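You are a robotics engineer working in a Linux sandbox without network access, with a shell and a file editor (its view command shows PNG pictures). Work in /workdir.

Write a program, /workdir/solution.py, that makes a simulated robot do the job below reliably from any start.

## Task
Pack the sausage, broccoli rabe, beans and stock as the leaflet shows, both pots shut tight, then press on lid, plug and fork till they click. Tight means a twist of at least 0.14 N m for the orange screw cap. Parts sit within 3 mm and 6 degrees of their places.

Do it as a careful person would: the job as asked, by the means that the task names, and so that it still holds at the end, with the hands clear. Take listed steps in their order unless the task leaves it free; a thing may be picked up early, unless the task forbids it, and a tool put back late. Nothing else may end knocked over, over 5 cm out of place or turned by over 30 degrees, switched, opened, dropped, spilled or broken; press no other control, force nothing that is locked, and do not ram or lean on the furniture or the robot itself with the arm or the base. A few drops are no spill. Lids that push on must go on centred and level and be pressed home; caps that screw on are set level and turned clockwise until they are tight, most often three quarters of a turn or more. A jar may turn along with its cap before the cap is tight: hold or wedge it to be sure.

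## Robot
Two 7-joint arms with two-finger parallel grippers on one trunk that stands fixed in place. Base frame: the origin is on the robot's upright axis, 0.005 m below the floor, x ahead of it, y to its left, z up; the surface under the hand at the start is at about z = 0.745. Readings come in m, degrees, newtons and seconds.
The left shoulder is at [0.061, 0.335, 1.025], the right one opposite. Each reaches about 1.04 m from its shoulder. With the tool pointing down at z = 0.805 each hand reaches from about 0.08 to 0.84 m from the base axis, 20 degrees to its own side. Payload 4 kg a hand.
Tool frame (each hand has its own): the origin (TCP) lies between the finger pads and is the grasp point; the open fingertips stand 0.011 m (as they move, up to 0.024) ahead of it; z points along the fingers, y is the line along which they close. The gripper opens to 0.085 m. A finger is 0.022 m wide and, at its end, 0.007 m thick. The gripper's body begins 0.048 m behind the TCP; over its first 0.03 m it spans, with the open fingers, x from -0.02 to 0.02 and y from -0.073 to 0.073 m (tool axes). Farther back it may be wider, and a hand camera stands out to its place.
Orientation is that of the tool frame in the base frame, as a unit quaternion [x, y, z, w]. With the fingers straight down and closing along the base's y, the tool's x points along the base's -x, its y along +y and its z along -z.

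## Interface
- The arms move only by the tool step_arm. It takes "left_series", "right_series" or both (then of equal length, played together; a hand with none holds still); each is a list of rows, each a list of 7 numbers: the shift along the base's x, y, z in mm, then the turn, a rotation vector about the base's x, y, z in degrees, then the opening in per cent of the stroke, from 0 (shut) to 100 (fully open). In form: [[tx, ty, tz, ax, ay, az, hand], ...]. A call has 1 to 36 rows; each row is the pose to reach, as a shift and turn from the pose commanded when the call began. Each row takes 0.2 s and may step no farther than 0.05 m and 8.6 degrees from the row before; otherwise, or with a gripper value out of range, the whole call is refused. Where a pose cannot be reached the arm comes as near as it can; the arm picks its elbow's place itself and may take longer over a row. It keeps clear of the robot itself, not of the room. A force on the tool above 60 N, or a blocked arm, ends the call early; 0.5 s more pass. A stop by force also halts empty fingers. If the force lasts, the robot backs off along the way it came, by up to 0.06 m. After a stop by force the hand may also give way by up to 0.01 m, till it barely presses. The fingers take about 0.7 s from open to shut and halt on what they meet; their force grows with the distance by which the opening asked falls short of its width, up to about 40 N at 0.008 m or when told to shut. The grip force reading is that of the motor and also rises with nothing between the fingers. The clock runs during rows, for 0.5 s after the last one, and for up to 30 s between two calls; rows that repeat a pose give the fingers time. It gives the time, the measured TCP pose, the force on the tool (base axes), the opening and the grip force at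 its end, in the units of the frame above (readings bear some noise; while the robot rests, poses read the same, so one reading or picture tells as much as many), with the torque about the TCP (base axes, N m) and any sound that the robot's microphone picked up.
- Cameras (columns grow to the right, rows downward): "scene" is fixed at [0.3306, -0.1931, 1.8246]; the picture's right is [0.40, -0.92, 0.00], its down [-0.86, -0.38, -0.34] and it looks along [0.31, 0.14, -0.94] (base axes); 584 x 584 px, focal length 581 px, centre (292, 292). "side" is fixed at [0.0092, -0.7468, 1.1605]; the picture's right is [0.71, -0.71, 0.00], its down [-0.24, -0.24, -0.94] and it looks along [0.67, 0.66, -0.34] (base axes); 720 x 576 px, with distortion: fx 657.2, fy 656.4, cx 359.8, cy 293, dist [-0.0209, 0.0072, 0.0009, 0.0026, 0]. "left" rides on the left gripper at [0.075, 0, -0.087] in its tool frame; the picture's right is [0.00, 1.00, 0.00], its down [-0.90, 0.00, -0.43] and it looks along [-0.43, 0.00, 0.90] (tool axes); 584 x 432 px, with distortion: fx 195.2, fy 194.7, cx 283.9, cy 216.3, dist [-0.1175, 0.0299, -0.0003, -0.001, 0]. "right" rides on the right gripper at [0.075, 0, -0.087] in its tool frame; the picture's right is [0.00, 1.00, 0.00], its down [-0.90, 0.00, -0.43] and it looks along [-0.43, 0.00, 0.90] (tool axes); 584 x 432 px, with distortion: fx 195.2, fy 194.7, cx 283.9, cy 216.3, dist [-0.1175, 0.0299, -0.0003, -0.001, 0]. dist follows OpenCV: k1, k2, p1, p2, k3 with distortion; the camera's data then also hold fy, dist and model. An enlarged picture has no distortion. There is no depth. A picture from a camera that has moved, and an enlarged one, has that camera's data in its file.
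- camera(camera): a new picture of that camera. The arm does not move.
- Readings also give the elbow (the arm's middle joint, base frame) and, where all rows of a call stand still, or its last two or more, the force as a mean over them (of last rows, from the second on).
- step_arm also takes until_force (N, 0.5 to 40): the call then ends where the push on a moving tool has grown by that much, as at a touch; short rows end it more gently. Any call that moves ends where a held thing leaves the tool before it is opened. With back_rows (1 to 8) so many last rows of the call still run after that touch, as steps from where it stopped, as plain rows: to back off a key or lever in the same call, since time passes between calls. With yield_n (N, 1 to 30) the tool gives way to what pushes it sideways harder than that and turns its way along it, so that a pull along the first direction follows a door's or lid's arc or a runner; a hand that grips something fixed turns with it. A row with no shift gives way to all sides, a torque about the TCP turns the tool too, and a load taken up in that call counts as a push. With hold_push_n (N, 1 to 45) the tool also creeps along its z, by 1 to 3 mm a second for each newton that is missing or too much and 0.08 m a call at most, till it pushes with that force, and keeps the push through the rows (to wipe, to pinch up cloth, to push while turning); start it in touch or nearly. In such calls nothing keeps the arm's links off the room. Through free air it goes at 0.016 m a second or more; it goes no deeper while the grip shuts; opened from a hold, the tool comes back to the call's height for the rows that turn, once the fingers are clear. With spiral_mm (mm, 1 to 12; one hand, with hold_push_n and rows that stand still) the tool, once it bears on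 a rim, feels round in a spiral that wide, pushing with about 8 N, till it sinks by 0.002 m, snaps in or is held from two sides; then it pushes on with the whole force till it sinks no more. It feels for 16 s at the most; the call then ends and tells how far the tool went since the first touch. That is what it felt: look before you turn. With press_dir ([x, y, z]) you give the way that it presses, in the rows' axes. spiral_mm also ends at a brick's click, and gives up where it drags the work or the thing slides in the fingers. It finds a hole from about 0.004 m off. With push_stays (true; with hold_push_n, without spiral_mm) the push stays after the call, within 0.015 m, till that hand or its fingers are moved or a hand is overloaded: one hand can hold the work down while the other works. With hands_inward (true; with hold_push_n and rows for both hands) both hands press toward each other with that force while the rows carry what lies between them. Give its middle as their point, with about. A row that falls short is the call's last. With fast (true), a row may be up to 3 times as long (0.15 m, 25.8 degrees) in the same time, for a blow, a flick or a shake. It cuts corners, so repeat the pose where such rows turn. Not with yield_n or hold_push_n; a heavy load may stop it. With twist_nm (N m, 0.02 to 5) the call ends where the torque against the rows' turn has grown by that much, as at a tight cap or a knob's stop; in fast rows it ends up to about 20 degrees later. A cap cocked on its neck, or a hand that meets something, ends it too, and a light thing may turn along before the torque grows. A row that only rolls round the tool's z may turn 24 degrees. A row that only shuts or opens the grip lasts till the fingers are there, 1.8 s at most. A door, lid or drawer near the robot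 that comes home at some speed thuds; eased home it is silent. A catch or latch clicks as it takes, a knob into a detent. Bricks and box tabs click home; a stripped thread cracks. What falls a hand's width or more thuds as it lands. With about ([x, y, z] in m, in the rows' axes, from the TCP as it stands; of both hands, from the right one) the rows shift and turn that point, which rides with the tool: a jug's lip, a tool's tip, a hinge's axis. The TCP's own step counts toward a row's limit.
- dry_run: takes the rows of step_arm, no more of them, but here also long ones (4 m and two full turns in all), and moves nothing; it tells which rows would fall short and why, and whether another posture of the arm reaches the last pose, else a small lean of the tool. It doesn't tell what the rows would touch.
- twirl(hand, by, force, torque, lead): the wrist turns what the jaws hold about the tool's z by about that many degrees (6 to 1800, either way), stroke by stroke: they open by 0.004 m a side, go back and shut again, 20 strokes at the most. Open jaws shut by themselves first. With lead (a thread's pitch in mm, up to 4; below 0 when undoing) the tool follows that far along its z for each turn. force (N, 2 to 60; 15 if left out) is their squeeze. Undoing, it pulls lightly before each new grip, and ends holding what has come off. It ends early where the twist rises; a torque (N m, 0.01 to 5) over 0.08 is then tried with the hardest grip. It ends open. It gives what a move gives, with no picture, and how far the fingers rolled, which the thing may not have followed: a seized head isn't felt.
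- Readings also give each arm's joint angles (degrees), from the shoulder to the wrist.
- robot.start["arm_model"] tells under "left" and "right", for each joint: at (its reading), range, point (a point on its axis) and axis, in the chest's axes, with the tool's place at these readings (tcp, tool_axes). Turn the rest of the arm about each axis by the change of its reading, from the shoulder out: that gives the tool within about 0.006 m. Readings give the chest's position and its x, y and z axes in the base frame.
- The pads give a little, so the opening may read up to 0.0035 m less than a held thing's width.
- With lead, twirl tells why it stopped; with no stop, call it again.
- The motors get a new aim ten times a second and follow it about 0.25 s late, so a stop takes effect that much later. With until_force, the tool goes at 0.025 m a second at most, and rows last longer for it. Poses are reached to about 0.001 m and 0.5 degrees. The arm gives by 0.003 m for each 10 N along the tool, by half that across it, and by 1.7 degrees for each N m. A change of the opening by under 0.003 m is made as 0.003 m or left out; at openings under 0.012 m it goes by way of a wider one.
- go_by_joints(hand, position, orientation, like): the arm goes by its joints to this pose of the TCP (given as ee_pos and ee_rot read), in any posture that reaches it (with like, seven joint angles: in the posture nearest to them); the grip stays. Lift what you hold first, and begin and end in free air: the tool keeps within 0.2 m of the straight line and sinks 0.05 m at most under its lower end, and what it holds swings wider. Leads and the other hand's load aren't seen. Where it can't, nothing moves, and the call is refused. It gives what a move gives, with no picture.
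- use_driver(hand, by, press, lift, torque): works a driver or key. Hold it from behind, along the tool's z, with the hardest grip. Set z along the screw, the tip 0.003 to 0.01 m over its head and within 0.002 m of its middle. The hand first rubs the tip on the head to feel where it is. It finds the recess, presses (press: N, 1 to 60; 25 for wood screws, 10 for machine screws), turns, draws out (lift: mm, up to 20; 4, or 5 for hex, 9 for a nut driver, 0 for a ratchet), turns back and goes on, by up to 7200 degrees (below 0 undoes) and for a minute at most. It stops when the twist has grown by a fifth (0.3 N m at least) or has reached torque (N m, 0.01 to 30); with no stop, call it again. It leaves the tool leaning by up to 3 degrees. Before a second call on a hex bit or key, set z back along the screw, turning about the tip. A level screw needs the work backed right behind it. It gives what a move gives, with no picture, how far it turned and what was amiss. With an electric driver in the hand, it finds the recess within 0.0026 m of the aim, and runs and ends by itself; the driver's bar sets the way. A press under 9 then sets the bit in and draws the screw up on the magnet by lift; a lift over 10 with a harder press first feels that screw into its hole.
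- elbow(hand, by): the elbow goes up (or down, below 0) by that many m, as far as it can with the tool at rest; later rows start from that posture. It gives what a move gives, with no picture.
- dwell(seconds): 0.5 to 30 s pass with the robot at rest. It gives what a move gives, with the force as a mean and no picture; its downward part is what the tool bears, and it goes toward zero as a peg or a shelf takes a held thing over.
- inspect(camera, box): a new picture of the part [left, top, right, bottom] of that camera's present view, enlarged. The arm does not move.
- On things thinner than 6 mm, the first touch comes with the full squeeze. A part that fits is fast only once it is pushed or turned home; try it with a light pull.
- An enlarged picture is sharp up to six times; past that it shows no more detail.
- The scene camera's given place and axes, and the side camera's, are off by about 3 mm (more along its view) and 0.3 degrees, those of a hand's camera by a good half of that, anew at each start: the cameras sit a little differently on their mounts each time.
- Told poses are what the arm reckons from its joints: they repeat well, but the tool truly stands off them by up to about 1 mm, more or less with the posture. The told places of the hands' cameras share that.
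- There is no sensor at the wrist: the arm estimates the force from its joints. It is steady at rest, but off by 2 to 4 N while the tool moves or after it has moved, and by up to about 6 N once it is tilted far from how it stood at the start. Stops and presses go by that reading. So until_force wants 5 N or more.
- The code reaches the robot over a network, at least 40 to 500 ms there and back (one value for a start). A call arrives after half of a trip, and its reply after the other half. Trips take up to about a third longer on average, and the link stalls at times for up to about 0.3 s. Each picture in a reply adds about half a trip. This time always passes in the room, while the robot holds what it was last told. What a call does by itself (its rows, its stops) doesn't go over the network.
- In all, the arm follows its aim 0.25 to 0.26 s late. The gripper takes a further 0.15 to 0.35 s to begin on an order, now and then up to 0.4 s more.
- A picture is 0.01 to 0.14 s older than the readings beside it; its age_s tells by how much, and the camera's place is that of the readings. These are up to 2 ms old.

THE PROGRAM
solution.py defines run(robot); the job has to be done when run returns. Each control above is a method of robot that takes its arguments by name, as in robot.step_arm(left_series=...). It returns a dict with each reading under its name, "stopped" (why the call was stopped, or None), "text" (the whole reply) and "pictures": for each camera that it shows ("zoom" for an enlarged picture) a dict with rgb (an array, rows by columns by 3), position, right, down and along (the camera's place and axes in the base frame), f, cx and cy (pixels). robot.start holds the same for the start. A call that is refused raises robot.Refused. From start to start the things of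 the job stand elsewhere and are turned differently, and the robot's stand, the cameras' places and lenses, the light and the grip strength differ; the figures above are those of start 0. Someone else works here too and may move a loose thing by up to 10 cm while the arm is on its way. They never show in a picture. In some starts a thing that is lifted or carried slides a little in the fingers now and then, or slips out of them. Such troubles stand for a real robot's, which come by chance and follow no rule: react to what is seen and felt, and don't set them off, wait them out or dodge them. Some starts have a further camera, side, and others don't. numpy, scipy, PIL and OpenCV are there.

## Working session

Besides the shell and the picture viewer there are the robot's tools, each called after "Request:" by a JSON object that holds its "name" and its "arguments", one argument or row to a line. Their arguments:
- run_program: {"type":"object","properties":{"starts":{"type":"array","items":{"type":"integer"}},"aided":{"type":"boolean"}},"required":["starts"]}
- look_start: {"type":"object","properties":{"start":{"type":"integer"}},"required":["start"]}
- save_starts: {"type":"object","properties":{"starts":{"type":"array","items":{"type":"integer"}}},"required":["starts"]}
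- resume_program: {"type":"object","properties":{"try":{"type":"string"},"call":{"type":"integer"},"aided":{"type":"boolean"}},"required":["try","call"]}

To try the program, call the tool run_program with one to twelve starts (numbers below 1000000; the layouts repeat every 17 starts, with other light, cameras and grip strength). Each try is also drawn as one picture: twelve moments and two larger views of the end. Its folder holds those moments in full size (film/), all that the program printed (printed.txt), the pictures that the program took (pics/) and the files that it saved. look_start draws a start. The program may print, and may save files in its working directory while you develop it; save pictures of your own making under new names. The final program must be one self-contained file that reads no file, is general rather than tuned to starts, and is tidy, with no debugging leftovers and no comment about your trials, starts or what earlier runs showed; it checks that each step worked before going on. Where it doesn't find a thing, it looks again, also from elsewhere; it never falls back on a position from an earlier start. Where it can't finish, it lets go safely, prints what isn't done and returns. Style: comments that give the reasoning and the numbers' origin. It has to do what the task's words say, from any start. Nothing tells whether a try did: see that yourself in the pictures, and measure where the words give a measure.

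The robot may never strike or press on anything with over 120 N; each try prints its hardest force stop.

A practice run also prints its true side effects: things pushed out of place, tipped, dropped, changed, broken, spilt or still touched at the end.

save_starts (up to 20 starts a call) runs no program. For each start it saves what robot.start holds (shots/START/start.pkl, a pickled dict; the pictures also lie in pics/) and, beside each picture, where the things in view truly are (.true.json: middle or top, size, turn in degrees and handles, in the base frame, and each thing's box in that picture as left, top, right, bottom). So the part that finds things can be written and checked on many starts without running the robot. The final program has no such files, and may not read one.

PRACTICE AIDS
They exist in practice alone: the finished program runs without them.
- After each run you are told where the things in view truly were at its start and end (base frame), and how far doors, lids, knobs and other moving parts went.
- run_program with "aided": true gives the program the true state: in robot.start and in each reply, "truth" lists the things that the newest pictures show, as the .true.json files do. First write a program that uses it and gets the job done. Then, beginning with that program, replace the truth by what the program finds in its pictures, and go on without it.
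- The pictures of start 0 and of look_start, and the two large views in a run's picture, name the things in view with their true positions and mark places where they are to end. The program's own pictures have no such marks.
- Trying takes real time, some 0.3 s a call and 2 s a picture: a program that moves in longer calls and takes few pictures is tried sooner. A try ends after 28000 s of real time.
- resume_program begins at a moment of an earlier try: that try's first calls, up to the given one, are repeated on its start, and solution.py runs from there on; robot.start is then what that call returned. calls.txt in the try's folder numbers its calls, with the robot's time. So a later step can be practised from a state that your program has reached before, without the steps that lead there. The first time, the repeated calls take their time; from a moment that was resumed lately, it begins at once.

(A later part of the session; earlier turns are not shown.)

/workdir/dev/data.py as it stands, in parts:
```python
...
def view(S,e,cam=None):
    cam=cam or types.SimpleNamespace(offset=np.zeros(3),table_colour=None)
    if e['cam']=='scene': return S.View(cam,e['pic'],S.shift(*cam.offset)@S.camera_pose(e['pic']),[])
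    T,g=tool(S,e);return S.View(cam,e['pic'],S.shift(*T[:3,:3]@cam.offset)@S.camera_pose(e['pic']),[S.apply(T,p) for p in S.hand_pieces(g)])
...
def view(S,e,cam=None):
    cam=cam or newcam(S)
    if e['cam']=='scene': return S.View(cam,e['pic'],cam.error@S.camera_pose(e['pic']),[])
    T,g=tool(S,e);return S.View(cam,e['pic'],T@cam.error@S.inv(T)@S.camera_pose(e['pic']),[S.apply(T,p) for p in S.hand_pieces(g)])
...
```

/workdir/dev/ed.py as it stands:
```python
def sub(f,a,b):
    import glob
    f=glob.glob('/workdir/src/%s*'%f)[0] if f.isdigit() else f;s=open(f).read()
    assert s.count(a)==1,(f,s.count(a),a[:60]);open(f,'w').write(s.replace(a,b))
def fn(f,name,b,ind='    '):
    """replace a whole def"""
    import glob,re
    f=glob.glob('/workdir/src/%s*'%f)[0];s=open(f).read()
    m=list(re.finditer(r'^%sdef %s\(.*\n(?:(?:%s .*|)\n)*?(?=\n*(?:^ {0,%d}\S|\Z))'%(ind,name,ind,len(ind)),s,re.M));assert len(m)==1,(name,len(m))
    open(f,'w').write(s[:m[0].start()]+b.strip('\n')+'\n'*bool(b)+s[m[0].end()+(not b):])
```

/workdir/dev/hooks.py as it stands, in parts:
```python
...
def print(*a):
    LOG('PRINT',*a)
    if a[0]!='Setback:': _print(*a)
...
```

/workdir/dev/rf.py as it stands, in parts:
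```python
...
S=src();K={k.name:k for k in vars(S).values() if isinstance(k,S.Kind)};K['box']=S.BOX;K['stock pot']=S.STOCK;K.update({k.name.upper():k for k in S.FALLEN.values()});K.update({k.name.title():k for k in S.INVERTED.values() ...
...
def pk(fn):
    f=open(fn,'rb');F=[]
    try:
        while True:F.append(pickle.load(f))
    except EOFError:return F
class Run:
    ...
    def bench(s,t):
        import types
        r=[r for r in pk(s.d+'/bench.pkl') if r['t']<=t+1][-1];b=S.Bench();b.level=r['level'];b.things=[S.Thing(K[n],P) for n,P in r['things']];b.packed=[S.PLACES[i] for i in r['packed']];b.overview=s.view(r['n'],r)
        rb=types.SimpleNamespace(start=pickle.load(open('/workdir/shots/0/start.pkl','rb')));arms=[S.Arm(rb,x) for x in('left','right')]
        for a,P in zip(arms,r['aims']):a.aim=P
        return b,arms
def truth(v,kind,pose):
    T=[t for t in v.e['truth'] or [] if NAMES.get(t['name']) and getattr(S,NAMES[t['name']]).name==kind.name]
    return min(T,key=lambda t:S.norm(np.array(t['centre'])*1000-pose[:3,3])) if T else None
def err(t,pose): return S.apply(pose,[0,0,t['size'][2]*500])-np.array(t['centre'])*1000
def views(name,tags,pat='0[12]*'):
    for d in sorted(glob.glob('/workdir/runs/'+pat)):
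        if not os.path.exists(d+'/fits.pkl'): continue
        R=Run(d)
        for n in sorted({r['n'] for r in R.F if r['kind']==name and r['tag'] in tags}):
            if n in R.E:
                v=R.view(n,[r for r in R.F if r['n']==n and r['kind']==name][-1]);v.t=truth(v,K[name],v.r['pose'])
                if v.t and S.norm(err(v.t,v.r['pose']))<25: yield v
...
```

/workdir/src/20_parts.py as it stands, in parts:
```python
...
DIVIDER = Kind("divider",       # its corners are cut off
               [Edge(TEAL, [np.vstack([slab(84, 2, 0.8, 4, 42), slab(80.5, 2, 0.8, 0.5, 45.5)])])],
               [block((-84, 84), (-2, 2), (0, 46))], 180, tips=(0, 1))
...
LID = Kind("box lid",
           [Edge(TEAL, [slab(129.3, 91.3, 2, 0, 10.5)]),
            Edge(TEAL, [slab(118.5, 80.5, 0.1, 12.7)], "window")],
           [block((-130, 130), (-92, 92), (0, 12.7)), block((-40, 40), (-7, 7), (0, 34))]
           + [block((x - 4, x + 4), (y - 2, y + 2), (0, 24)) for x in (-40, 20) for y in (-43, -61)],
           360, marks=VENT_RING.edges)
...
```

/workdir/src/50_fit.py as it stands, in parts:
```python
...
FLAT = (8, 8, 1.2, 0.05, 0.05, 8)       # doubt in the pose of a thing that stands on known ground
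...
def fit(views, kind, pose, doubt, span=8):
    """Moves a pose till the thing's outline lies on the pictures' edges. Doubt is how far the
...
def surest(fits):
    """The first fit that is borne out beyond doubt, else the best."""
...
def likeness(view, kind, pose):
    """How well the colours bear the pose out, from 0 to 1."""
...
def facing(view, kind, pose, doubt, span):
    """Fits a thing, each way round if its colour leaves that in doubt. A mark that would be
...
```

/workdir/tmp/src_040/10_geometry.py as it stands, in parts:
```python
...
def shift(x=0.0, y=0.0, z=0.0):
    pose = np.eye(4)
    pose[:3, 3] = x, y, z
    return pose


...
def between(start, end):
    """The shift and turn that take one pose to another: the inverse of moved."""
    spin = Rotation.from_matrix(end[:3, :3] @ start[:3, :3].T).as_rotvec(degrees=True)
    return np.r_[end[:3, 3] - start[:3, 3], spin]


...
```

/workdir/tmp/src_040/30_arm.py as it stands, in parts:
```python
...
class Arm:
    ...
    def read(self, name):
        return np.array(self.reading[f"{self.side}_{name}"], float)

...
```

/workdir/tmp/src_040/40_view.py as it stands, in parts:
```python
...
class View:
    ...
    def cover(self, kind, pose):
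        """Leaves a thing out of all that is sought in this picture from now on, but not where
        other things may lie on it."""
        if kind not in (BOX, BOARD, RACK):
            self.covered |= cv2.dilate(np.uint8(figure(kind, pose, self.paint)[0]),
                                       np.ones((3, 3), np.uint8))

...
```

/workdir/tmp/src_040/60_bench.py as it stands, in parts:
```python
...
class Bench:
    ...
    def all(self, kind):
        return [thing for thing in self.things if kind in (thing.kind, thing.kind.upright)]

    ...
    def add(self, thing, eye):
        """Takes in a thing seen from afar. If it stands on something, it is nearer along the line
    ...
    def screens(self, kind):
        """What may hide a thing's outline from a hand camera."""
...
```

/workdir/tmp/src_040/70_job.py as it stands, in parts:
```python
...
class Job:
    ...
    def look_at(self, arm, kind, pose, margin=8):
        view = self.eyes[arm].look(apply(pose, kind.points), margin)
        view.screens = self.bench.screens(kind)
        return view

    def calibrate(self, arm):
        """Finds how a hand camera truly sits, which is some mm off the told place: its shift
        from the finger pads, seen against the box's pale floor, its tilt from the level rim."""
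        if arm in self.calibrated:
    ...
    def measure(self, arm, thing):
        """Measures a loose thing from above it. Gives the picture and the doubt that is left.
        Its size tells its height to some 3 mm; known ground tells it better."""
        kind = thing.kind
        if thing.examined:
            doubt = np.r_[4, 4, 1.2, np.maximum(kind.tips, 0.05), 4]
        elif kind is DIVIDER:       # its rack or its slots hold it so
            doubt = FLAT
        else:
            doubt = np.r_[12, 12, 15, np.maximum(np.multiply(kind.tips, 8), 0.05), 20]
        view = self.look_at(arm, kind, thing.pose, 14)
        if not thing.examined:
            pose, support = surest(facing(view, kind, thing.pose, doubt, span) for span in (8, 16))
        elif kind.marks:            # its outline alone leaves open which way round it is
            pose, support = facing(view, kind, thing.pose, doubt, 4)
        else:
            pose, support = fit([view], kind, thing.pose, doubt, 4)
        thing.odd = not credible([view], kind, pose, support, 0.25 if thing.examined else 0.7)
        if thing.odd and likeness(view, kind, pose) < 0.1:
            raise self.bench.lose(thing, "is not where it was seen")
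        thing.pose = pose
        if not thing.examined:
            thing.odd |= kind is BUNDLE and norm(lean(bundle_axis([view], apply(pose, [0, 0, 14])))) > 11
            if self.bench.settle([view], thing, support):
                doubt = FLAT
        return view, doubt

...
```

```bash
cd /workdir && grep -n "LOOKALIKES\|VENT_RING" src/*.py && sed -n 1,135p src/20_parts.py
```

```text
src/20_parts.py:182:VENT_RING = Kind("vent", [Edge(Colour(175, (0.15, 1.3), spread=0.3), [rings((8.8, 12.7), at=VENT)])],
src/20_parts.py:189:           360, marks=VENT_RING.edges)
src/20_parts.py:217:LOOKALIKES = {BUNDLE: (LEAF, GREEN), POT_LID: (LEAF, GREEN)}
src/60_bench.py:188:        if kind in (BOX, LID, VENT_RING):
src/60_bench.py:218:            if other.kind.edges[0].colour in LOOKALIKES.get(part, [part.edges[0].colour]):
src/70_job.py:207:            vent = fit([self.look_at(arm, VENT_RING, pose)], VENT_RING, pose, (4, 4, *[0.01] * 4), 4)
# --------------------------------------------------------------------------------------- parts

@dataclass(frozen=True)
class Colour:
    """A wedge in the plane of log(red / green) and log(blue / green). Shade and gloss move a
    colour along the ray from grey, so the wedge lies on that ray. Light is log(green) against
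    the table's. The figures are read off pictures of the parts."""
    hue: float
    strength: tuple
    light: tuple = (-9, 9)
    spread: float = 0.1
    gloss: float = 0.0      # how much paler it may be where a lamp is mirrored in it
    aside: float = 0.0      # how far the ray passes grey by, as when one channel saturates
    burns: bool = False     # whether burnt-out pixels count as this colour

    def match(self, tones):
        cos, sin = np.cos(np.radians(self.hue)), np.sin(np.radians(self.hue))
        along = tones[..., 0] * cos + tones[..., 1] * sin
        across = np.abs(tones[..., 1] * cos - tones[..., 0] * sin - self.aside)
        width = 0.05 + self.spread * np.abs(along)
        palest = self.strength[0] - self.gloss * np.clip(tones[..., 2] * 4 - 1.2, 0, 1)
        inside = np.minimum.reduce([along - palest, self.strength[1] - along,
                                    width - across]) / (0.8 * width)
        lit = np.minimum(tones[..., 2] - self.light[0], self.light[1] - tones[..., 2]) / 0.3
        return np.float32(np.clip(0.5 + np.minimum(inside, lit), self.burns * tones[..., 3], 1))


BLUE = Colour(146, (0.065, 0.24))
CREAM = Colour(297, (0.02, 0.28), (-0.8, 9))
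PAPER = Colour(300, (0.02, 0.17), (-0.5, 9))
WOOD = Colour(303, (0.28, 0.85), (-0.45, 9))
TEAL = Colour(183, (0.22, 1.3), spread=0.25)
BROWN = Colour(321, (0.32, 0.85), (-1.4, 0.2))
LEAF = Colour(250, (0.19, 2.0), (-9, 0.35), spread=0.27)
BEIGE = Colour(296, (0.15, 0.45), (-0.7, 9))
YELLOW = Colour(282, (0.30, 1.6), gloss=0.16, aside=0.06)
GLARE = replace(YELLOW, burns=True)
GREEN = Colour(237, (0.30, 1.3))
ORANGE = Colour(284, (0.48, 1.8), spread=0.07, aside=0.40)
RED = Colour(352, (0.45, 1.6), spread=0.15)
GREY = Colour(146, (-0.06, 0.06), (-9, -0.1))
DARK = Colour(300, (-1, 1), (-9, -0.1), spread=2)


@dataclass(frozen=True, eq=False)
class Edge:
    """The outline of some convex pieces taken together. The colour lies inside it, or round it
    for a 'window'. A 'rim' is brighter than what lies outside it. A 'line' is brighter than both
    sides, and a 'crease' is any change; these are too faint to get near by. A 'face' is a crease
    round a disc that shows only from the side from which its points run anticlockwise. A 'patch'
    has edges of its own inside, so only its colour tells where it ends."""
    colour: Colour
    pieces: list
    sort: str = "body"

    def faces(self, eye):
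        a, b, c = self.pieces[0][:3]
        return self.sort != "face" or np.cross(b - a, c - b) @ (eye - a) > 0


FAINT = ("line", "crease", "face")


@dataclass(frozen=True, eq=False)
class Kind:
    """A sort of thing, with its origin under its middle. All sizes are measured in pictures."""
    name: str
    edges: list
    solids: list
    period: int = 0         # the turn after which it looks the same again; 0 if it is round
    rough: float = 0.2      # how far its outline may stray from the model
    marks: list = None      # edges that tell its two ends apart
    tips: tuple = (1, 1)    # whether its outline shows a tilt about its length, and its width
    whole: list = None      # its edges in full, for when it may lie anyhow
    upright: "Kind" = None  # for a part that has fallen over: the part,
    rest: np.ndarray = None     # and its pose as it lies

    @cached_property
    def points(self):
        return np.vstack([piece for edge in self.edges for piece in edge.pieces])

    @cached_property
    def shell(self):
        """Points all round the solids, no more than some 15 mm apart."""
        points = []
        for x, y, z, half_x, half_y, half_z, corner in self.solids[:5]:
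            loop = cv2.convexHull(np.float32(slab(half_x, half_y, corner, 0)[:, :2]))[:, 0]
            for a, b in zip(loop, np.roll(loop, -1, axis=0)):
                for at in np.linspace(a, b, int(norm(b - a) / 15) + 1, endpoint=False):
                    points += [(x + at[0], y + at[1], z + up * half_z) for up in (-1, 1)]
        return np.array(points)

    @cached_property
    def bounds(self):
        solids = np.array(self.solids)
        return (solids[:, :3] - solids[:, 3:6]).min(0), (solids[:, :3] + solids[:, 3:6]).max(0)

    @property
    def height(self):
        return self.bounds[1][2]

    @property
    def part(self):
        return self.upright or self

    def fallen(self, rest, period, tips=(0, 1)):
        laid = [Edge(edge.colour, [apply(rest, piece) for piece in edge.pieces], edge.sort)
                for edge in self.whole or self.edges]
        x, y, z = np.sort(apply(rest, self.shell), axis=0)[[0, -1]].T
        solid = block(x, y, (0, z[1]), 0 if period else x[1])
        return Kind(self.name, laid, [solid], period, self.rough, None, tips, None, self, rest)


@dataclass(eq=False)
class Thing:
    kind: Kind
    pose: np.ndarray
    odd: bool = False       # it may lie anyhow, so it has to be looked at from two sides
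    examined: bool = False  # and that has been done
    clicked: bool = False
    jammed: bool = False    # it was pressed and did not click, so it has to be set anew
    corrections: int = 0    # how often it was to be set right in its place
    home: np.ndarray = None     # where it stood before the robot moved it out of the way


def capsule(radius, half_length):
    levels = [(radius * np.cos(angle), end * (half_length - radius + radius * np.sin(angle)))
              for end in (-1, 1) for angle in np.radians([0, 20, 40, 60, 80])]
    return apply(turn(y=90), rings(*levels, count=24))


# The box's x points to its pot end and its y to the bean side; the lid's axes are the same.
LANES = (-54, 0, 54)
SLOTS = (-14.9, 52.6)
BEAN_RING, STOCK_RING, VENT = (88.8, 40), (88.8, -42), (-70, 45)
```

```bash
cd /workdir && sed -n 135,323p src/20_parts.py
```

```text
BEAN_RING, STOCK_RING, VENT = (88.8, 40), (88.8, -42), (-70, 45)
FLOOR, RIM, LID_TOP = 4.0, 56.0, 60.7

WALLS = ([block((-126, 126), (y * 85.2, y * 88), (0, RIM)) for y in (-1, 1)]
         + [block((x * 123.2, x * 126), (-88, 88), (0, RIM)) for x in (-1, 1)])
FITTINGS = ([block((-106, -34), (lane + y * 14.3, lane + y * 16.7), (0, 13))
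             for lane in LANES for y in (-1, 1)]
            + [block((-8.5, 46.5), (y * 25.8, y * 28.2), (0, 13)) for y in (-1, 1)]
            + [block((x - 6.5, x + 6.5), (y * 79, y * 86), (0, 49)) for x in SLOTS for y in (-1, 1)]
            + [drum(28.4, (0, 11.3), BEAN_RING), drum(25, (0, 11.3), STOCK_RING)])

BOX = Kind("box",
           [Edge(CREAM, [slab(125.7, 87.7, 4, 4, 55.7)], "rim")],
           [block((-126, 126), (-88, 88), (0, FLOOR))] + WALLS + FITTINGS, 360,
           marks=[Edge(CREAM, [rings((28.4, 11.3), at=BEAN_RING),
                               rings((25, 11.3), at=STOCK_RING)], "rim")])
DIVIDER = Kind("divider",       # its corners are cut off
               [Edge(TEAL, [np.vstack([slab(84, 2, 0.8, 4, 42), slab(80.5, 2, 0.8, 0.5, 45.5)])])],
               [block((-84, 84), (-2, 2), (0, 46))], 180, tips=(0, 1))
SAUSAGE = Kind("sausage", [Edge(BROWN, [capsule(13.1, 47.8) + [0, 0, 12.5]])],
               [block((-47, 47), (-12, 12), (0, 25), 10)], 180, 0.6, tips=(0, 1))
STEMS = ((18.7, 4.8), (19.9, 13.6), (17.6, 23.4))
BUNDLE = Kind("broccoli rabe", [Edge(LEAF, [rings(*STEMS)], "patch")],
              [drum(20, (0, 28))], rough=0.8, tips=(0, 0),
              whole=[Edge(LEAF, [rings((13, 0), *STEMS, (11, 28))], "patch")])
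# The pots are clear: what shows is their filling, and the bean pot's rim as a faint line.
BEANS = Kind("bean pot",
             [Edge(BEIGE, [rings((24, 0.7), (23.3, 29.1))]), Edge(BEIGE, [rings((25, 36))], "line")],
             [drum(25.5, (0, 36))], rough=0.3)
FILLING = rings((20.4, 1), (20.4, 29))
STOCK = Kind("stock pot", [Edge(YELLOW, [rings((20.2, 28.8))], "patch")],
             [drum(21, (0, 30)), drum(17.3, (30, 44))], rough=0.4,
             whole=[Edge(YELLOW, [FILLING]),
                    Edge(YELLOW, [FILLING, rings((17.3, 30), (17.3, 44))], "crease")])
# A lamp mirrored in the stock may bleach it to white in the scene picture.
BLEACHED_STOCK = replace(STOCK, edges=[replace(STOCK.edges[0], colour=GLARE)])


def pot_lid(name, colour, radius, hollow, *levels):
    """Its outline hardly changes with a tilt; that shows in where its top or its hollow lies."""
    body = Edge(colour, [rings(*levels)])
    faces = [Edge(colour, [face], "face") for face in (rings(levels[-1]), rings((hollow, 0))[::-1])]
    return Kind(name, [body], [drum(radius, (0, 15))], whole=[body, *faces])


POT_LID = pot_lid("green lid", GREEN, 28.5, 25.6, (28.4, 0), (28.4, 13.2), (26.6, 15))
CAP = pot_lid("orange cap", ORANGE, 21, 17.8, (21, 0.6), (21.3, 9), (19.9, 14.8))
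VENT_RING = Kind("vent", [Edge(Colour(175, (0.15, 1.3), spread=0.3), [rings((8.8, 12.7), at=VENT)])],
                 [])
LID = Kind("box lid",
           [Edge(TEAL, [slab(129.3, 91.3, 2, 0, 10.5)]),
            Edge(TEAL, [slab(118.5, 80.5, 0.1, 12.7)], "window")],
           [block((-130, 130), (-92, 92), (0, 12.7)), block((-40, 40), (-7, 7), (0, 34))]
           + [block((x - 4, x + 4), (y - 2, y + 2), (0, 24)) for x in (-40, 20) for y in (-43, -61)],
           360, marks=VENT_RING.edges)
PLUG = Kind("plug",
            [Edge(RED, [rings((8.9, 3.5), (8.9, 7.5)), rings((6.9, 8), (6.9, 17.1), (5, 20))],
                  "patch")],
            [drum(9, (0, 20))])
FORK = Kind("fork",
            [Edge(GREY, [grid((-69.8, 24), (-6.7, 6.7), (1.5, 11)),
                         grid((23.9, 69.7), (-10.7, 10.7), (5.5, 7.5))])],
            [block((-70, 22), (-7, 7), (0, 13)), block((22, 70), (-11, 11), (0, 8))],
            360, 0.3, tips=(0, 1))
# The rack is a plate with two pairs of rails. From afar it is known by the dividers in it.
IN_RACK = (shift(0, -20, 5), shift(0, 20, 5))
RACK = Kind("rack",
            [Edge(WOOD, [slab(50, 31.5, 0.5, 0, 5)]
                  + [apply(slot, slab(50, 8, 0.5, 0, 15)) for slot in IN_RACK])],
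            [block((-51, 51), (-32, 32), (0, 5))]
            + [block((-51, 51), (y - 8, y + 8), (0, 20)) for y in (-20, 20)], 180, 0.4)
FULL_RACK = Kind("rack", [Edge(TEAL, [apply(slot, DIVIDER.points) for slot in IN_RACK])],
                 RACK.solids, 180)
# The leaflet leans back by 30 degrees; its origin is at its foot, and steps stand in for it.
LEAFLET = Kind("leaflet",
               [Edge(PAPER, [apply(shift(z=3) @ turn(y=30), grid([0], (-210, 210), (0, 300)))])],
               [block((z * 0.577, 170), (-210, 210), (0, z + 20)) for z in range(0, 260, 20)],
               360, 2.0)
BOARD = Kind("board", [Edge(WOOD, [slab(104, 98, 3, 0, 12)])],
             [block((-104, 104), (-98, 98), (0, 12))], 180, 1.2)
RING = Kind("wooden ring", [Edge(WOOD, [rings((16, 0), (16, 10))])], [drum(16, (0, 12))])
FOOD = (SAUSAGE, BUNDLE)
LOOKALIKES = {BUNDLE: (LEAF, GREEN), POT_LID: (LEAF, GREEN)}

# How parts lie once they have fallen over. The plug rests on its flange and its knob. Which end
# of a pot is the open one shows by the clear stretch beyond its filling.
FALLEN = {kind.upright: kind for kind in (
    DIVIDER.fallen(shift(0, 23, 2) @ turn(x=90), 180, (1, 1)),
    FORK.fallen(turn(y=-2.4) @ shift(0, 6.5, 10) @ turn(x=90), 360),
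    BUNDLE.fallen(shift(-14, 0, 19) @ turn(y=90), 360, (0, 0)),
    PLUG.fallen(shift(z=7.8) @ turn(y=99) @ shift(z=-11), 360),
    POT_LID.fallen(shift(-7.5, 0, 28.5) @ turn(y=90), 360),
    CAP.fallen(shift(-7.5, 0, 21) @ turn(y=90), 360),
    BEANS.fallen(shift(-15, 0, 24.7) @ turn(y=88), 360),
    STOCK.fallen(shift(-15, 0, 21) @ turn(y=91), 360))}
INVERTED = {kind: kind.fallen(shift(z=kind.height) @ turn(x=180), kind.period, kind.tips)
            for kind in (BUNDLE, BEANS, STOCK, POT_LID, CAP, FORK)}
# One hand can't turn these upright, so they are passed to the other.
PASSED = (FALLEN[DIVIDER], FALLEN[FORK], *INVERTED.values())


def postures(kind):
    """The kinds as which a part may be met with, as far as their outlines differ."""
    kind = kind.part
    return [kind, FALLEN[kind]] if kind in FALLEN else [kind]


@dataclass(frozen=True)
class Hold:
    """A way to hold a kind of part."""
    tip: float              # height of the fingertips over the part's foot
    width: float            # what the jaws read on it
    squeeze: float          # the opening asked for: 3 N for each mm under the width, few for food
    free: float             # the least opening that lets it go
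    shifts: tuple = (0,)    # where along the pads the part may be taken, the best first
    pitch: float = 45       # how far the hand may lean when it puts the part in its place
    drops: tuple = (0,)     # from how high it may be let go, where the fingers lack room
    aside: float = 0        # how far off the part's middle the jaws meet
    angle: float = 0        # the pads' turn from the part's length
    feel: float = 0         # how much deeper the fingers go if they meet no ground
    cost: float = 0


HOLDS = {
    DIVIDER: [Hold(tip, 3, 0, 12, (0, -25, 25), cost=cost) for tip, cost in ((26, 0), (36, 12))],
    # Right beside the board a sausage can only be taken at half its height.
    SAUSAGE: [Hold(tip, 24, 22, 29, (0, -12, 12, -24, 24), drops=(0, 3, 5, 7, 10, 14), cost=cost)
              for tip, cost in ((7, 0), (13, 12))],
    # Above the box's ribs a bundle is 35 to 38 mm wide. Jaws that barely reach it chatter on it.
    BUNDLE: [Hold(15, 37.5, 33.5, 42, drops=(0, 2, 4, 7))],
    BEANS: [Hold(24, 50, 46, 55, pitch=30)],
    STOCK: [Hold(33, 34, 29, 41, pitch=30)],
    POT_LID: [Hold(3, 57, 52, 61, pitch=30)],
    CAP: [Hold(3, 41.5, 35, 46, pitch=20)],
    LID: [Hold(15.5, 13, 0, 22), Hold(15.5, 79, 60, 85, angle=90, cost=8)],     # by its handle
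    PLUG: [Hold(9.5, 13, 0, 20)],
    FORK: [Hold(2.5, 13, 0, 20, (-20,))],       # there the fingers come down between the clips
    BOX: [Hold(38, 2, 0, 12, (18, -70, 90), 30, aside=y) for y in (-86.5, 86.5)],  # by a wall
    # What is to be passed on is held so that the other hand has room: the fork by its head.
    FALLEN[DIVIDER]: [Hold(3, 44, 30, 49, (-45, 45, -65, 65, -77, 77), 20, feel=9)],
    FALLEN[FORK]: [Hold(6, 2, 0, 16, (38,))],
    INVERTED[FORK]: [Hold(2.5, 21, 0, 28, (35,))],
    INVERTED[BUNDLE]: [Hold(10, 37.5, 35, 42)],
    INVERTED[BEANS]: [Hold(22, 48.5, 44, 55)],
    INVERTED[STOCK]: [Hold(30, 41.5, 36, 47)],
    # Where the jaws have no room round a pot's lid, they take it by its wall or by its faces.
    INVERTED[POT_LID]: [Hold(3, 57, 52, 61), Hold(6, 4, 0, 14, aside=26, cost=15)],
    INVERTED[CAP]: [Hold(3, 41.5, 35, 46), Hold(6, 5, 0, 14, aside=17.5, cost=15)],
    FALLEN[POT_LID]: [Hold(13.5, 57, 52, 61, (6,)), Hold(44, 14.5, 9, 24, angle=90, cost=15)],
    FALLEN[CAP]: [Hold(6, 41.5, 35, 46, (6,)), Hold(29, 14.5, 9, 24, angle=90, cost=15)],
    FALLEN[BUNDLE]: [Hold(9, 37.5, 35, 42, (4,)), Hold(13, 28, 26, 36, angle=90, cost=15)],
    FALLEN[BEANS]: [Hold(13, 49.5, 45, 55, (7,))],
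    FALLEN[STOCK]: [Hold(9, 41.5, 36, 47, (4,))],
    FALLEN[PLUG]: [Hold(1.6, 14, 0, 22, (8,)), Hold(2.5, 20, 0, 28, angle=90, cost=15)],
}


@dataclass(frozen=True, eq=False)
class Place:
    """Where a part ends, in the box's axes."""
    kind: Kind
    pose: np.ndarray
    proud: float = 3.0      # how much higher it may stand once it has entered its seat
    push: float = 0.0       # the first push on a part that clicks home


# The leaflet's steps in their order. Within a step the order is free.
STEPS = [
    [Place(DIVIDER, shift(x, 0, FLOOR) @ turn(z=90)) for x in SLOTS],
    [Place(SAUSAGE, shift(-70, lane, FLOOR)) for lane in LANES],
    [Place(BUNDLE, shift(18.8, lane, FLOOR)) for lane in LANES],
    [Place(BEANS, shift(*BEAN_RING, FLOOR)), Place(STOCK, shift(*STOCK_RING, FLOOR))],
    [Place(POT_LID, shift(*BEAN_RING, 30), 4.5, 18), Place(CAP, shift(*STOCK_RING, 37.5), 6.5)],
    [Place(LID, shift(z=LID_TOP - 12.7), 2.7, 30)],
    [Place(PLUG, shift(*VENT, LID_TOP - 3.5), 2.5, 20)],
    [Place(FORK, shift(10, -52, LID_TOP), 6.0, 22)],
]
PLACES = [place for step in STEPS for place in step]

# From close by a camera often sees only the box's long sides; the dividers then fix the rest.
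DIVIDED_BOX = Kind("box", BOX.edges + [Edge(TEAL, [apply(place.pose, DIVIDER.points)])
                                       for place in STEPS[0]], BOX.solids, 360)

HOVER = 60.0        # the hand looks at a part, and comes down on it, from this far above
CAP_START = 40.0    # the cap's first turn, in the jaws; there is no room for them to go round
ON_CAP = 18.0       # the opening at which both fingertips stand on the cap's top
STRAY = 45.0        # how far the box may end from where it stood; the task allows 50
NEAR_ENOUGH = 0.7   # share of the allowed offset; the rest is for the error in measuring it
TIGHT = 0.16        # N m; the task asks for 0.14
```

```bash
cd /workdir/dev && cat > _t.py <<'E'
from rf import *
import multiprocessing as mp
name='divider';kind=K[name]
def job(d):
    out=[];R=Run(d)
    for v in views(name,['measure'],os.path.basename(d)):
        P=v.r['pose'];e=err(v.t,P);P=S.shift(-e[0],-e[1])@P
        if v.t['tilt']>2:continue
        rows=[]
        rr=[r for r in pk(d+'/bench.pkl') if r['t']<=v.e['t']+1] if 't' in v.e else pk(d+'/bench.pkl')[:1]
        for mode in (0,1):
            rng=np.random.default_rng(1)
            if mode:
                for n,Q in rr[-1]['things']:
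                    if K[n] is S.LID: v.cover(S.LID,Q)
            row=[]
            for a in OFF:
                g=P@S.shift(a,rng.uniform(-4,4))
                p,s=S.surest(S.facing(v,kind,g,(25,*S.FLAT[1:]),span) for span in (8,16))
                row.append(err(v.t,p)@P[:3,0])
            rows.append(row)
        out.append((v.run,v.n,rows))
    return out
OFF=(-14,-10,-7,-4,0,4,7,10,14)
with mp.Pool(4) as p: O=sum(p.map(job,sorted(glob.glob('/workdir/runs/'+sys.argv[1]))),[])
A=np.array([o[2] for o in O]);print(len(A),OFF);print('bad%',(np.abs(A)>2).mean(0)*100);print('med',np.median(np.abs(A),0)*10)
for o in O:
    if (np.abs(o[2])[:,1:-1]>2).sum()>1:print(o[0],o[1],np.array(o[2]))
E
OMP_NUM_THREADS=1 timeout 550 python _t.py '0[34][024]_*'
```

```text
93 (-14, -10, -7, -4, 0, 4, 7, 10, 14)
bad% [[1.1 1.1 1.1 3.2 1.1 2.2 5.4 6.5 6.5]
 [1.1 1.1 1.1 1.1 1.1 1.1 1.1 1.1 1.1]]
med [[6.1 6.  6.1 6.1 6.  6.1 6.1 6.3 6.4]
 [6.1 6.  6.1 6.1 6.  6.1 6.  6.1 6. ]]
030_start0 78 [[2.2 2.2 2.2 2.2 2.2 2.2 2.2 2.2 2.2]
 [2.2 2.2 2.2 2.2 2.2 2.2 2.2 2.2 2.2]]
032_start302 58 [[0.4 0.4 0.4 6.8 0.4 0.4 6.8 6.8 6.8]
 [0.4 0.4 0.4 0.4 0.4 0.4 0.4 0.4 0.4]]
032_start307 58 [[-0.7 -0.7 -0.7 -0.7 -0.7 -0.7 12.6 12.6 12.6]
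 [-0.8 -0.8 -0.8 -0.8 -0.8 -0.8 -0.8 -0.8 -0.8]]
034_start319 59 [[-0.3 -0.3 -0.3  5.5 -0.3  5.6  5.6  5.6  5.6]
 [-0.3 -0.3 -0.3 -0.3 -0.3 -0.3 -0.3 -0.3 -0.3]]
040_start336 60 [[0.7 0.7 0.7 0.7 0.7 0.7 7.4 7.4 7.4]
 [0.7 0.7 0.7 0.7 0.7 0.7 0.7 0.7 0.7]]
```

```bash
cd /workdir/dev && cat data.py | head -40 && cat > _e.py <<'E'
from ed import *
sub('70','''        view.screens = self.bench.screens(kind)
        return view
''','''        view.screens = self.bench.screens(kind)
        if kind is DIVIDER:
            for lid in self.bench.all(LID):     # its rim has the same colour
                view.cover(LID, lid.pose)
        return view
''')
sub('70','''        elif kind is DIVIDER:       # its rack or its slots hold it so
            doubt = FLAT
''','''        elif kind is DIVIDER:       # its rack holds it upright, but lets it slide lengthwise
            doubt = (25, *FLAT[1:])
''')
E
python _e.py
```

```text
import pickle,glob,cv2,numpy as np,os,types
def load(d):
    f=open(d+'/spy.pkl','rb');L=[]
    while True:
        try:L.append(pickle.load(f))
        except EOFError:return L
def pics(d,pat=''):
    files=sorted((f for f in glob.glob(d+'/pics/*.png') if not os.path.basename(f).startswith('000_')),key=lambda f:int(os.path.basename(f).split('_')[0]))
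    for fn,e in zip(files,[e for e in load(d) if e['pics']]):
        if pat in str(e['tag']):
            p=list(e['pics'].values())[0];p['rgb']=cv2.imread(fn)[...,::-1].copy();e['pic']=p;e['file']=fn;e['cam']=e['args']['camera'];yield e
def src(*skip):
    import sys
    m=types.ModuleType('sol');sys.modules['sol']=m
    for f in sorted(glob.glob('/workdir/src/*.py')):
        if not any(s in f for s in skip): exec(compile(open(f).read(),f,'exec'),m.__dict__)
    return m
def tool(S,e,side=None):
    r=e['reading'];side=side or e['cam'];T=S.shift(*np.array(r[side+'_ee_pos'])*1000);T[:3,:3]=S.Rotation.from_quat(r[side+'_ee_rot']).as_matrix();return T,r[side+'_finger_gap']*1000
def view(S,e,cam=None):
    cam=cam or types.SimpleNamespace(offset=np.zeros(3),table_colour=None)
    if e['cam']=='scene': return S.View(cam,e['pic'],S.shift(*cam.offset)@S.camera_pose(e['pic']),[])
    T,g=tool(S,e);return S.View(cam,e['pic'],S.shift(*T[:3,:3]@cam.offset)@S.camera_pose(e['pic']),[S.apply(T,p) for p in S.hand_pieces(g)])
NAMES={'supper box':'BOX','divider':'DIVIDER','browned sausage':'SAUSAGE','broccoli rabe bundle':'BUNDLE','white bean pot':'BEANS','chicken stock pot':'STOCK','green pot lid':'POT_LID','orange screw cap':'CAP','box lid':'LID','vent plug':'PLUG','travel fork':'FORK'}
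def tpose(S,t):
    return S.shift(*np.array(t['centre'])*1000-[0,0,t['size'][2]*500])@S.turn(z=t['yaw']+90*(t['name']=='divider'))
def newcam(S):
    c=S.Camera.__new__(S.Camera);c.error=np.eye(4);c.cast=np.array([0.07,-0.06,4.75]);c.arm=None;return c
def view(S,e,cam=None):
    cam=cam or newcam(S)
    if e['cam']=='scene': return S.View(cam,e['pic'],cam.error@S.camera_pose(e['pic']),[])
    T,g=tool(S,e);return S.View(cam,e['pic'],T@cam.error@S.inv(T)@S.camera_pose(e['pic']),[S.apply(T,p) for p in S.hand_pieces(g)])
def draw(S,v,kind,pose,im=None,k=1,span=1.5):
    im=cv2.resize(np.ascontiguousarray(v.picture['rgb']),None,fx=k,fy=k,interpolation=cv2.INTER_CUBIC) if im is None else im
    for ed in kind.edges:
        p,o,off,m=S.trace(v,ed,pose,span,span<3)
        for a,b,mm in zip(v.pixels(p),v.pixels(p+o*off[:,None]),m):
            if mm>=0: cv2.circle(im,tuple(np.int32(((b+.5)*k-.5)*16)),14,(255,0,0) if mm<.35 else (255,0,255),-1,cv2.LINE_AA,4)
            cv2.circle(im,tuple(np.int32(((a+.5)*k-.5)*16)),10,(0,255,0) if mm>=0 else (0,0,255),-1,cv2.LINE_AA,4)
    return im
```

```bash
cd /workdir/dev && cat > reg.py <<'E'
"""reg.py OLD_SRC_DIR pattern: refit all recorded fits with an older source and the present one"""
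from rf import *
import multiprocessing as mp,collections
def old(d):
    m=types.ModuleType('old');sys.modules['old']=m
    for f in sorted(glob.glob(d+'/*.py')): exec(compile(open(f).read(),f,'exec'),m.__dict__)
    return m
O=old(sys.argv[1])
def kinds(S):
    K={k.name:k for k in vars(S).values() if isinstance(k,S.Kind)};K['box']=S.BOX;K['stock pot']=S.STOCK;return K
KO=kinds(O)
def job(d):
    R=Run(d);out=[];seen=set()
    for r in R.F:
        if r['n'] not in R.E or r['kind'] not in KO or r['kind'] in('pads','rack','vent') or (r['n'],r['kind']) in seen or r['tag'] in('examine',):continue
        seen.add((r['n'],r['kind']))
        v=R.view(r['n'],r);row=[]
        t=truth(v,K[r['kind']],r['pose'])
        if not t:continue
        for M,KK in((O,KO),(S,K)):
            k=KK[r['kind']]
            if r['kind']=='box' and r['screens']:k=M.DIVIDED_BOX
            p,s=M.fit([v],k,r['guess'],r['doubt'],r['span'])
            row.append([*(err(t,p)@p[:3,:3]),s])
        if np.abs(row[0][:3]).max()<20: out.append((r['kind']+('D' if r['kind']=='box' and r['screens'] else ''),r['tag'],R.name,r['n'],row))
    return out
with mp.Pool(4) as p: A=sum(p.map(job,sorted(glob.glob('/workdir/runs/'+sys.argv[2]))),[])
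pickle.dump(A,open('/tmp/reg.pkl','wb'))
G=collections.defaultdict(list)
for a in A:G[a[:2]].append(a[4])
np.set_printoptions(precision=2)
for k,g in sorted(G.items()):
    g=np.array(g)
    print('%-14s%-13s%4d'%(*k,len(g)),'rms',np.sqrt((g[:,0,:2]**2).mean(0)),np.sqrt((g[:,1,:2]**2).mean(0)),'sup p5',np.percentile(g[:,:,3],5,axis=0),'min',g[:,:,3].min(0),'maxdiff %.1f'%np.abs(g[:,0,:2]-g[:,1,:2]).max())
E
OMP_NUM_THREADS=1 timeout 570 python reg.py /workdir/tmp/src_040 '040_*'
```

```text
bean pot      check          11 rms [1.01 0.52] [1.01 0.52] sup p5 [0.68 0.68] min [0.68 0.68] maxdiff 0.0
bean pot      measure        12 rms [0.57 0.57] [0.57 0.57] sup p5 [0.78 0.78] min [0.77 0.77] maxdiff 0.0
bean pot      measure_load   11 rms [1.07 0.41] [1.07 0.41] sup p5 [0.68 0.68] min [0.63 0.63] maxdiff 0.0
bean pot      pick           12 rms [0.69 0.63] [0.69 0.63] sup p5 [0.76 0.76] min [0.75 0.75] maxdiff 0.0
box                          12 rms [2.93 3.84] [2.93 3.84] sup p5 [0.36 0.36] min [0.35 0.35] maxdiff 0.0
box           calibrate      24 rms [1.51 2.07] [1.51 2.07] sup p5 [0.53 0.53] min [0.44 0.44] maxdiff 0.0
box           measure_box    56 rms [1.64 1.97] [1.64 1.97] sup p5 [0.96 0.96] min [0.2 0.2] maxdiff 0.0
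box lid       check          11 rms [0.65 0.46] [0.65 0.46] sup p5 [0.85 0.85] min [0.85 0.85] maxdiff 0.0
box lid       measure        12 rms [0.69 0.65] [0.69 0.65] sup p5 [0.9 0.9] min [0.9 0.9] maxdiff 0.0
box lid       measure_box    44 rms [0.87 0.5 ] [0.87 0.5 ] sup p5 [0.85 0.85] min [0.78 0.78] maxdiff 0.1
box lid       measure_load   18 rms [0.93 0.32] [0.93 0.32] sup p5 [0.72 0.72] min [0.69 0.69] maxdiff 0.0
box lid       pick           12 rms [0.66 0.59] [0.66 0.59] sup p5 [0.96 0.96] min [0.93 0.93] maxdiff 0.0
boxD          measure_box   242 rms [0.86 0.64] [0.86 0.64] sup p5 [0.54 0.55] min [0.34 0.35] maxdiff 0.0
broccoli rabe check          33 rms [0.69 0.5 ] [0.69 0.5 ] sup p5 [0.97 0.97] min [0.96 0.96] maxdiff 0.0
broccoli rabe measure        45 rms [0.67 0.74] [0.67 0.74] sup p5 [0.98 0.98] min [0.94 0.94] maxdiff 0.0
broccoli rabe measure_load   33 rms [0.78 0.45] [0.78 0.45] sup p5 [0.81 0.81] min [0.67 0.67] maxdiff 0.0
broccoli rabe pick           42 rms [0.69 0.71] [0.69 0.71] sup p5 [0.89 0.89] min [0.8 0.8] maxdiff 0.0
divider       check          22 rms [0.55 0.58] [0.61 0.58] sup p5 [0.94 0.88] min [0.94 0.8 ] maxdiff 0.2
divider       hand_over       1 rms [2.13 1.52] [1.92 1.46] sup p5 [0.81 0.84] min [0.81 0.84] maxdiff 0.2
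divider       measure        26 rms [1.41 0.65] [0.73 0.66] sup p5 [0.63 0.57] min [0.49 0.47] maxdiff 5.9
divider       measure_load   31 rms [2.19 0.5 ] [2.21 0.5 ] sup p5 [0.84 0.71] min [0.76 0.7 ] maxdiff 1.0
divider       pick           25 rms [1.41 0.75] [1.46 0.76] sup p5 [0.86 0.78] min [0.59 0.49] maxdiff 0.7
fork          check          11 rms [1.  0.3] [0.98 0.31] sup p5 [0.89 0.88] min [0.87 0.85] maxdiff 0.1
fork          measure        11 rms [0.83 0.6 ] [0.85 0.6 ] sup p5 [0.91 0.9 ] min [0.91 0.89] maxdiff 0.7
fork          measure_load   14 rms [1.06 0.43] [1.05 0.43] sup p5 [0.81 0.77] min [0.81 0.65] maxdiff 0.2
fork          pick           11 rms [0.75 0.59] [0.87 0.59] sup p5 [0.91 0.91] min [0.91 0.9 ] maxdiff 1.1
green lid     check          12 rms [0.64 0.54] [0.64 0.54] sup p5 [0.76 0.76] min [0.74 0.74] maxdiff 0.0
green lid     measure        12 rms [1.2  1.18] [1.2  1.18] sup p5 [0.85 0.85] min [0.84 0.84] maxdiff 0.0
green lid     measure_load   12 rms [0.75 0.5 ] [0.75 0.5 ] sup p5 [0.76 0.76] min [0.72 0.72] maxdiff 0.0
green lid     pick           12 rms [0.73 0.57] [0.73 0.57] sup p5 [0.87 0.87] min [0.85 0.85] maxdiff 0.0
orange cap    check          11 rms [0.86 0.57] [0.86 0.57] sup p5 [0.86 0.86] min [0.85 0.85] maxdiff 0.0
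orange cap    measure        11 rms [0.83 0.7 ] [0.83 0.7 ] sup p5 [0.94 0.94] min [0.94 0.94] maxdiff 0.0
orange cap    measure_load   14 rms [1.07 0.62] [1.07 0.62] sup p5 [0.91 0.91] min [0.87 0.87] maxdiff 0.0
orange cap    pick           11 rms [0.94 0.6 ] [0.94 0.6 ] sup p5 [0.95 0.95] min [0.94 0.94] maxdiff 0.0
plug          check          11 rms [0.63 0.42] [0.63 0.42] sup p5 [0.97 0.97] min [0.96 0.96] maxdiff 0.0
plug          measure        11 rms [0.52 0.41] [0.52 0.41] sup p5 [0.96 0.96] min [0.95 0.95] maxdiff 0.0
plug          measure_load   11 rms [0.53 0.41] [0.53 0.41] sup p5 [0.95 0.95] min [0.92 0.92] maxdiff 0.0
plug          pick           11 rms [0.76 0.5 ] [0.76 0.5 ] sup p5 [0.96 0.96] min [0.93 0.93] maxdiff 0.0
sausage       check          33 rms [0.6  0.45] [0.6  0.45] sup p5 [0.94 0.94] min [0.86 0.87] maxdiff 0.1
sausage       measure        37 rms [1.26 0.56] [1.26 0.56] sup p5 [0.93 0.92] min [0.79 0.76] maxdiff 0.2
sausage       measure_load   33 rms [0.74 0.47] [0.74 0.47] sup p5 [0.93 0.91] min [0.92 0.9 ] maxdiff 0.1
sausage       pick           37 rms [0.89 0.55] [0.89 0.55] sup p5 [0.97 0.95] min [0.95 0.94] maxdiff 0.1
stock pot     check          11 rms [0.63 0.77] [0.63 0.77] sup p5 [0.79 0.79] min [0.69 0.69] maxdiff 0.0
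stock pot     measure        12 rms [0.71 0.69] [0.71 0.69] sup p5 [0.81 0.81] min [0.79 0.79] maxdiff 0.0
stock pot     measure_load   11 rms [1.71 0.57] [1.71 0.57] sup p5 [0.69 0.69] min [0.69 0.69] maxdiff 0.0
stock pot     pick           11 rms [0.61 0.78] [0.61 0.78] sup p5 [0.72 0.72] min [0.68 0.68] maxdiff 0.0
```

```bash
cd /workdir/dev && cat > _t.py <<'E'
from rf import *
import re
for d in sorted(glob.glob('/workdir/runs/0[34][0245]_*')):
    F=pk(d+'/fits.pkl');B=[r for r in F if r['kind']=='box' and not r['tag']]
    if not B:continue
    B=[r for r in B if r['n']==B[0]['n']];b=max(B,key=lambda r:r['sup'])
    l=next((l for l in open(d+'/log.txt') if 'survey ->' in l),'')
    E=np.array([[float(x) for x in m.split(',')] for m in re.findall(r"'\[([-\d., ]+)\] yaw",l)])
    if b['sup']<0.75 or np.abs(np.median(E[1:],0)).max()>3: print(os.path.basename(d),len(B),round(b['sup'],2),S.between(b['pose'],B[0]['guess'])[:3],'survey med',np.median(E[1:],0),'max',np.abs(E[1:,:2]).max(0))
E
python _t.py
```

```text
030_start11 15 0.7 [1.4 2.3 1.6] survey med [-0.7 -0.8  0.6] max [1.9 2.1]
032_start309 15 0.5 [-4.9 -1.4 -0.1] survey med [ 3.1 -1.3  0.5] max [7.1 4. ]
034_start319 15 0.51 [-6.3  0.7 -0.2] survey med [ 7.  -2.5 -0.1] max [11.4  6.5]
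035_start323 15 0.73 [5.8 0.5 2. ] survey med [1.4 0.5 0. ] max [2.6 2.1]
040_start332 15 0.69 [-6.8  6.6  0.1] survey med [0.  0.6 0.4] max [ 80.5 651.9]
040_start333 15 0.55 [-0.3 -7.4 -0.1] survey med [-0.4  7.9  1.1] max [ 2.1 10.9]
040_start336 15 0.62 [-5.8  1.9 -1.1] survey med [-0.1 -0.7 -0.4] max [3. 3.]
```

```bash
cd /workdir/dev && cat > _t2.py <<'E'
from rf import *
import multiprocessing as mp
name='divider';kind=K[name]
def job(d):
    out=[];R=Run(d)
    for v in views(name,['measure'],os.path.basename(d)):
        if v.t['tilt']>2:continue
        r=[r for r in R.F if r['n']==v.n and r['kind']==name][0]
        for n,Q in pk(d+'/bench.pkl')[0]['things']:
            if K[n] is S.LID: v.cover(S.LID,Q)
        p,s=S.surest(S.facing(v,kind,r['guess'],(25,*S.FLAT[1:]),span) for span in (8,16))
        out.append((v.run,v.n,s,v.r['sup'],S.likeness(v,kind,p),err(v.t,p)@p[:3,:3]))
    return out
with mp.Pool(4) as p: O=sum(p.map(job,sorted(glob.glob('/workdir/runs/'+sys.argv[1]))),[])
print(len(O));np.set_printoptions(precision=2)
print(np.percentile([o[2] for o in O],[0,5,25,50]),np.percentile([o[3] for o in O],[0,5,25,50]))
for o in sorted(O,key=lambda o:o[2])[:8]:print(o)
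E
OMP_NUM_THREADS=1 python _t2.py '0[34][0245]_*'
```

```text
110
[0.75 0.81 0.89 0.93] [0.62 0.76 0.84 0.9 ]
('035_start320', 78, np.float64(0.7495019092244121), np.float64(0.6216216216216216), np.float32(0.88065284), array([1.7 , 0.62, 1.56]))
('040_start329', 54, np.float64(0.7736202296963586), np.float64(0.8452380952380952), np.float32(0.91337675), array([-0.68, -0.09,  0.98]))
('035_start320', 87, np.float64(0.7746172145865222), np.float64(0.81), np.float32(0.89691126), array([1.7 , 0.18, 0.86]))
('034_start320', 83, np.float64(0.7790988931650493), np.float64(0.6621621621621622), np.float32(0.8572933), array([1.37, 0.63, 1.28]))
('030_start14', 56, np.float64(0.7890959359991975), np.float64(0.7938144329896907), np.float32(0.83729), array([0.49, 0.29, 1.12]))
('035_start320', 57, np.float64(0.806934721274214), np.float64(0.7246376811594203), np.float32(0.84087837), array([1.29, 0.45, 1.54]))
('030_start14', 77, np.float64(0.8234290328987139), np.float64(0.92), np.float32(0.8995814), array([0.75, 1.01, 0.92]))
('030_start1', 86, np.float64(0.8306047020629719), np.float64(0.7710843373493976), np.float32(0.89585125), array([-0.61, -0.24,  0.1 ]))
```

```bash
cd /workdir/dev && cat > _t2.py <<'E'
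from rf import *
import multiprocessing as mp
name=sys.argv[2];kind=K[name]
OFF=(-9,-6,-4,-2,0,2,4,6,9)
def job(d):
    out=[];R=Run(d)
    for v in views(name,['measure_load'],os.path.basename(d)):
        if v.t['tilt']>2:continue
        P=v.r['pose']
        if np.abs(err(v.t,P)[:2]).max()>2.2:continue
        row=[]
        for a in OFF:
            g=P@S.shift(a)
            p,s=S.fit([v],kind,g,(1,.4,3,.3,1.2,.7),8)
            q,w=S.fit([v],kind,g,(4,1,8,1,7.2,3),16)
            row.append([(p-P)[:3,3]@P[:3,0],s,(q-P)[:3,3]@P[:3,0],w])
        out.append(row)
    return out
with mp.Pool(4) as p: A=np.array(sum(p.map(job,sorted(glob.glob('/workdir/runs/'+sys.argv[1]))),[]))
np.set_printoptions(precision=2);print(len(A),OFF)
print('narrow |e|',np.median(np.abs(A[...,0]),0),'sup',np.median(A[...,1],0))
print('wide |e|',np.median(np.abs(A[...,2]),0),'sup',np.median(A[...,3],0),'bad',(np.abs(A[...,2])>1.5).mean(0))
for th,m in((.8,.25),(.8,.15),(.8,.1),(.9,.1)):
    e=np.where((A[...,1]<th)&(A[...,3]>A[...,1]+m),A[...,2],A[...,0]);print(th,m,(np.abs(e)>1.5).mean(0))
E
OMP_NUM_THREADS=1 python _t2.py '0[34][0245]_*' divider; OMP_NUM_THREADS=1 python _t2.py '0[34][0245]_*' fork;OMP_NUM_THREADS=1 python _t2.py '040_*' sausage
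```

```text
106 (-9, -6, -4, -2, 0, 2, 4, 6, 9)
narrow |e| [8.99 5.99 3.96 1.17 0.22 0.9  4.   6.   9.  ] sup [0.77 0.77 0.77 0.98 1.   1.   0.74 0.74 0.89]
wide |e| [3.47 1.91 1.19 0.59 0.42 0.74 1.4  2.73 9.  ] sup [0.91 1.   1.   1.   1.   1.   1.   0.98 0.91] bad [1.   0.67 0.3  0.05 0.01 0.08 0.45 0.98 1.  ]
0.8 0.25 [1.   0.99 0.88 0.3  0.   0.13 0.73 0.98 1.  ]
0.8 0.15 [1.   0.74 0.45 0.13 0.   0.08 0.49 0.98 1.  ]
0.8 0.1 [1.   0.74 0.43 0.11 0.   0.08 0.48 0.98 1.  ]
0.9 0.1 [1.   0.69 0.37 0.08 0.   0.08 0.48 0.98 1.  ]
45 (-9, -6, -4, -2, 0, 2, 4, 6, 9)
narrow |e| [9.   5.27 3.46 0.22 0.02 0.16 3.54 5.86 9.  ] sup [0.68 0.74 0.75 0.99 0.98 0.96 0.73 0.64 0.58]
wide |e| [8.95 3.57 0.35 0.02 0.02 0.03 0.03 4.91 7.38] sup [0.73 0.75 0.93 0.98 0.98 0.98 0.98 0.8  0.79] bad [1.   0.82 0.38 0.07 0.09 0.07 0.11 0.87 0.93]
0.8 0.25 [1.   0.87 0.78 0.07 0.   0.18 0.47 0.87 0.93]
0.8 0.15 [1.   0.82 0.42 0.07 0.   0.11 0.27 0.87 0.93]
0.8 0.1 [1.   0.82 0.38 0.07 0.   0.11 0.27 0.87 0.93]
0.9 0.1 [1.   0.82 0.38 0.07 0.04 0.09 0.16 0.87 0.93]
24 (-9, -6, -4, -2, 0, 2, 4, 6, 9)
narrow |e| [8.13 5.24 3.03 1.08 0.25 0.77 3.04 5.4  8.83] sup [0.69 0.71 0.78 0.94 0.99 1.   0.7  0.63 0.55]
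wide |e| [1.59 1.33 1.16 0.99 0.83 0.64 0.5  0.32 0.23] sup [0.97 0.99 1.   1.   1.   1.   1.   1.   1.  ] bad [0.67 0.29 0.21 0.08 0.08 0.04 0.04 0.04 0.04]
0.8 0.25 [0.67 0.62 0.88 0.08 0.   0.   0.38 0.04 0.04]
0.8 0.15 [0.67 0.29 0.5  0.08 0.   0.   0.29 0.04 0.04]
0.8 0.1 [0.67 0.29 0.5  0.08 0.   0.   0.29 0.04 0.04]
0.9 0.1 [0.67 0.29 0.25 0.08 0.   0.   0.04 0.04 0.04]
```

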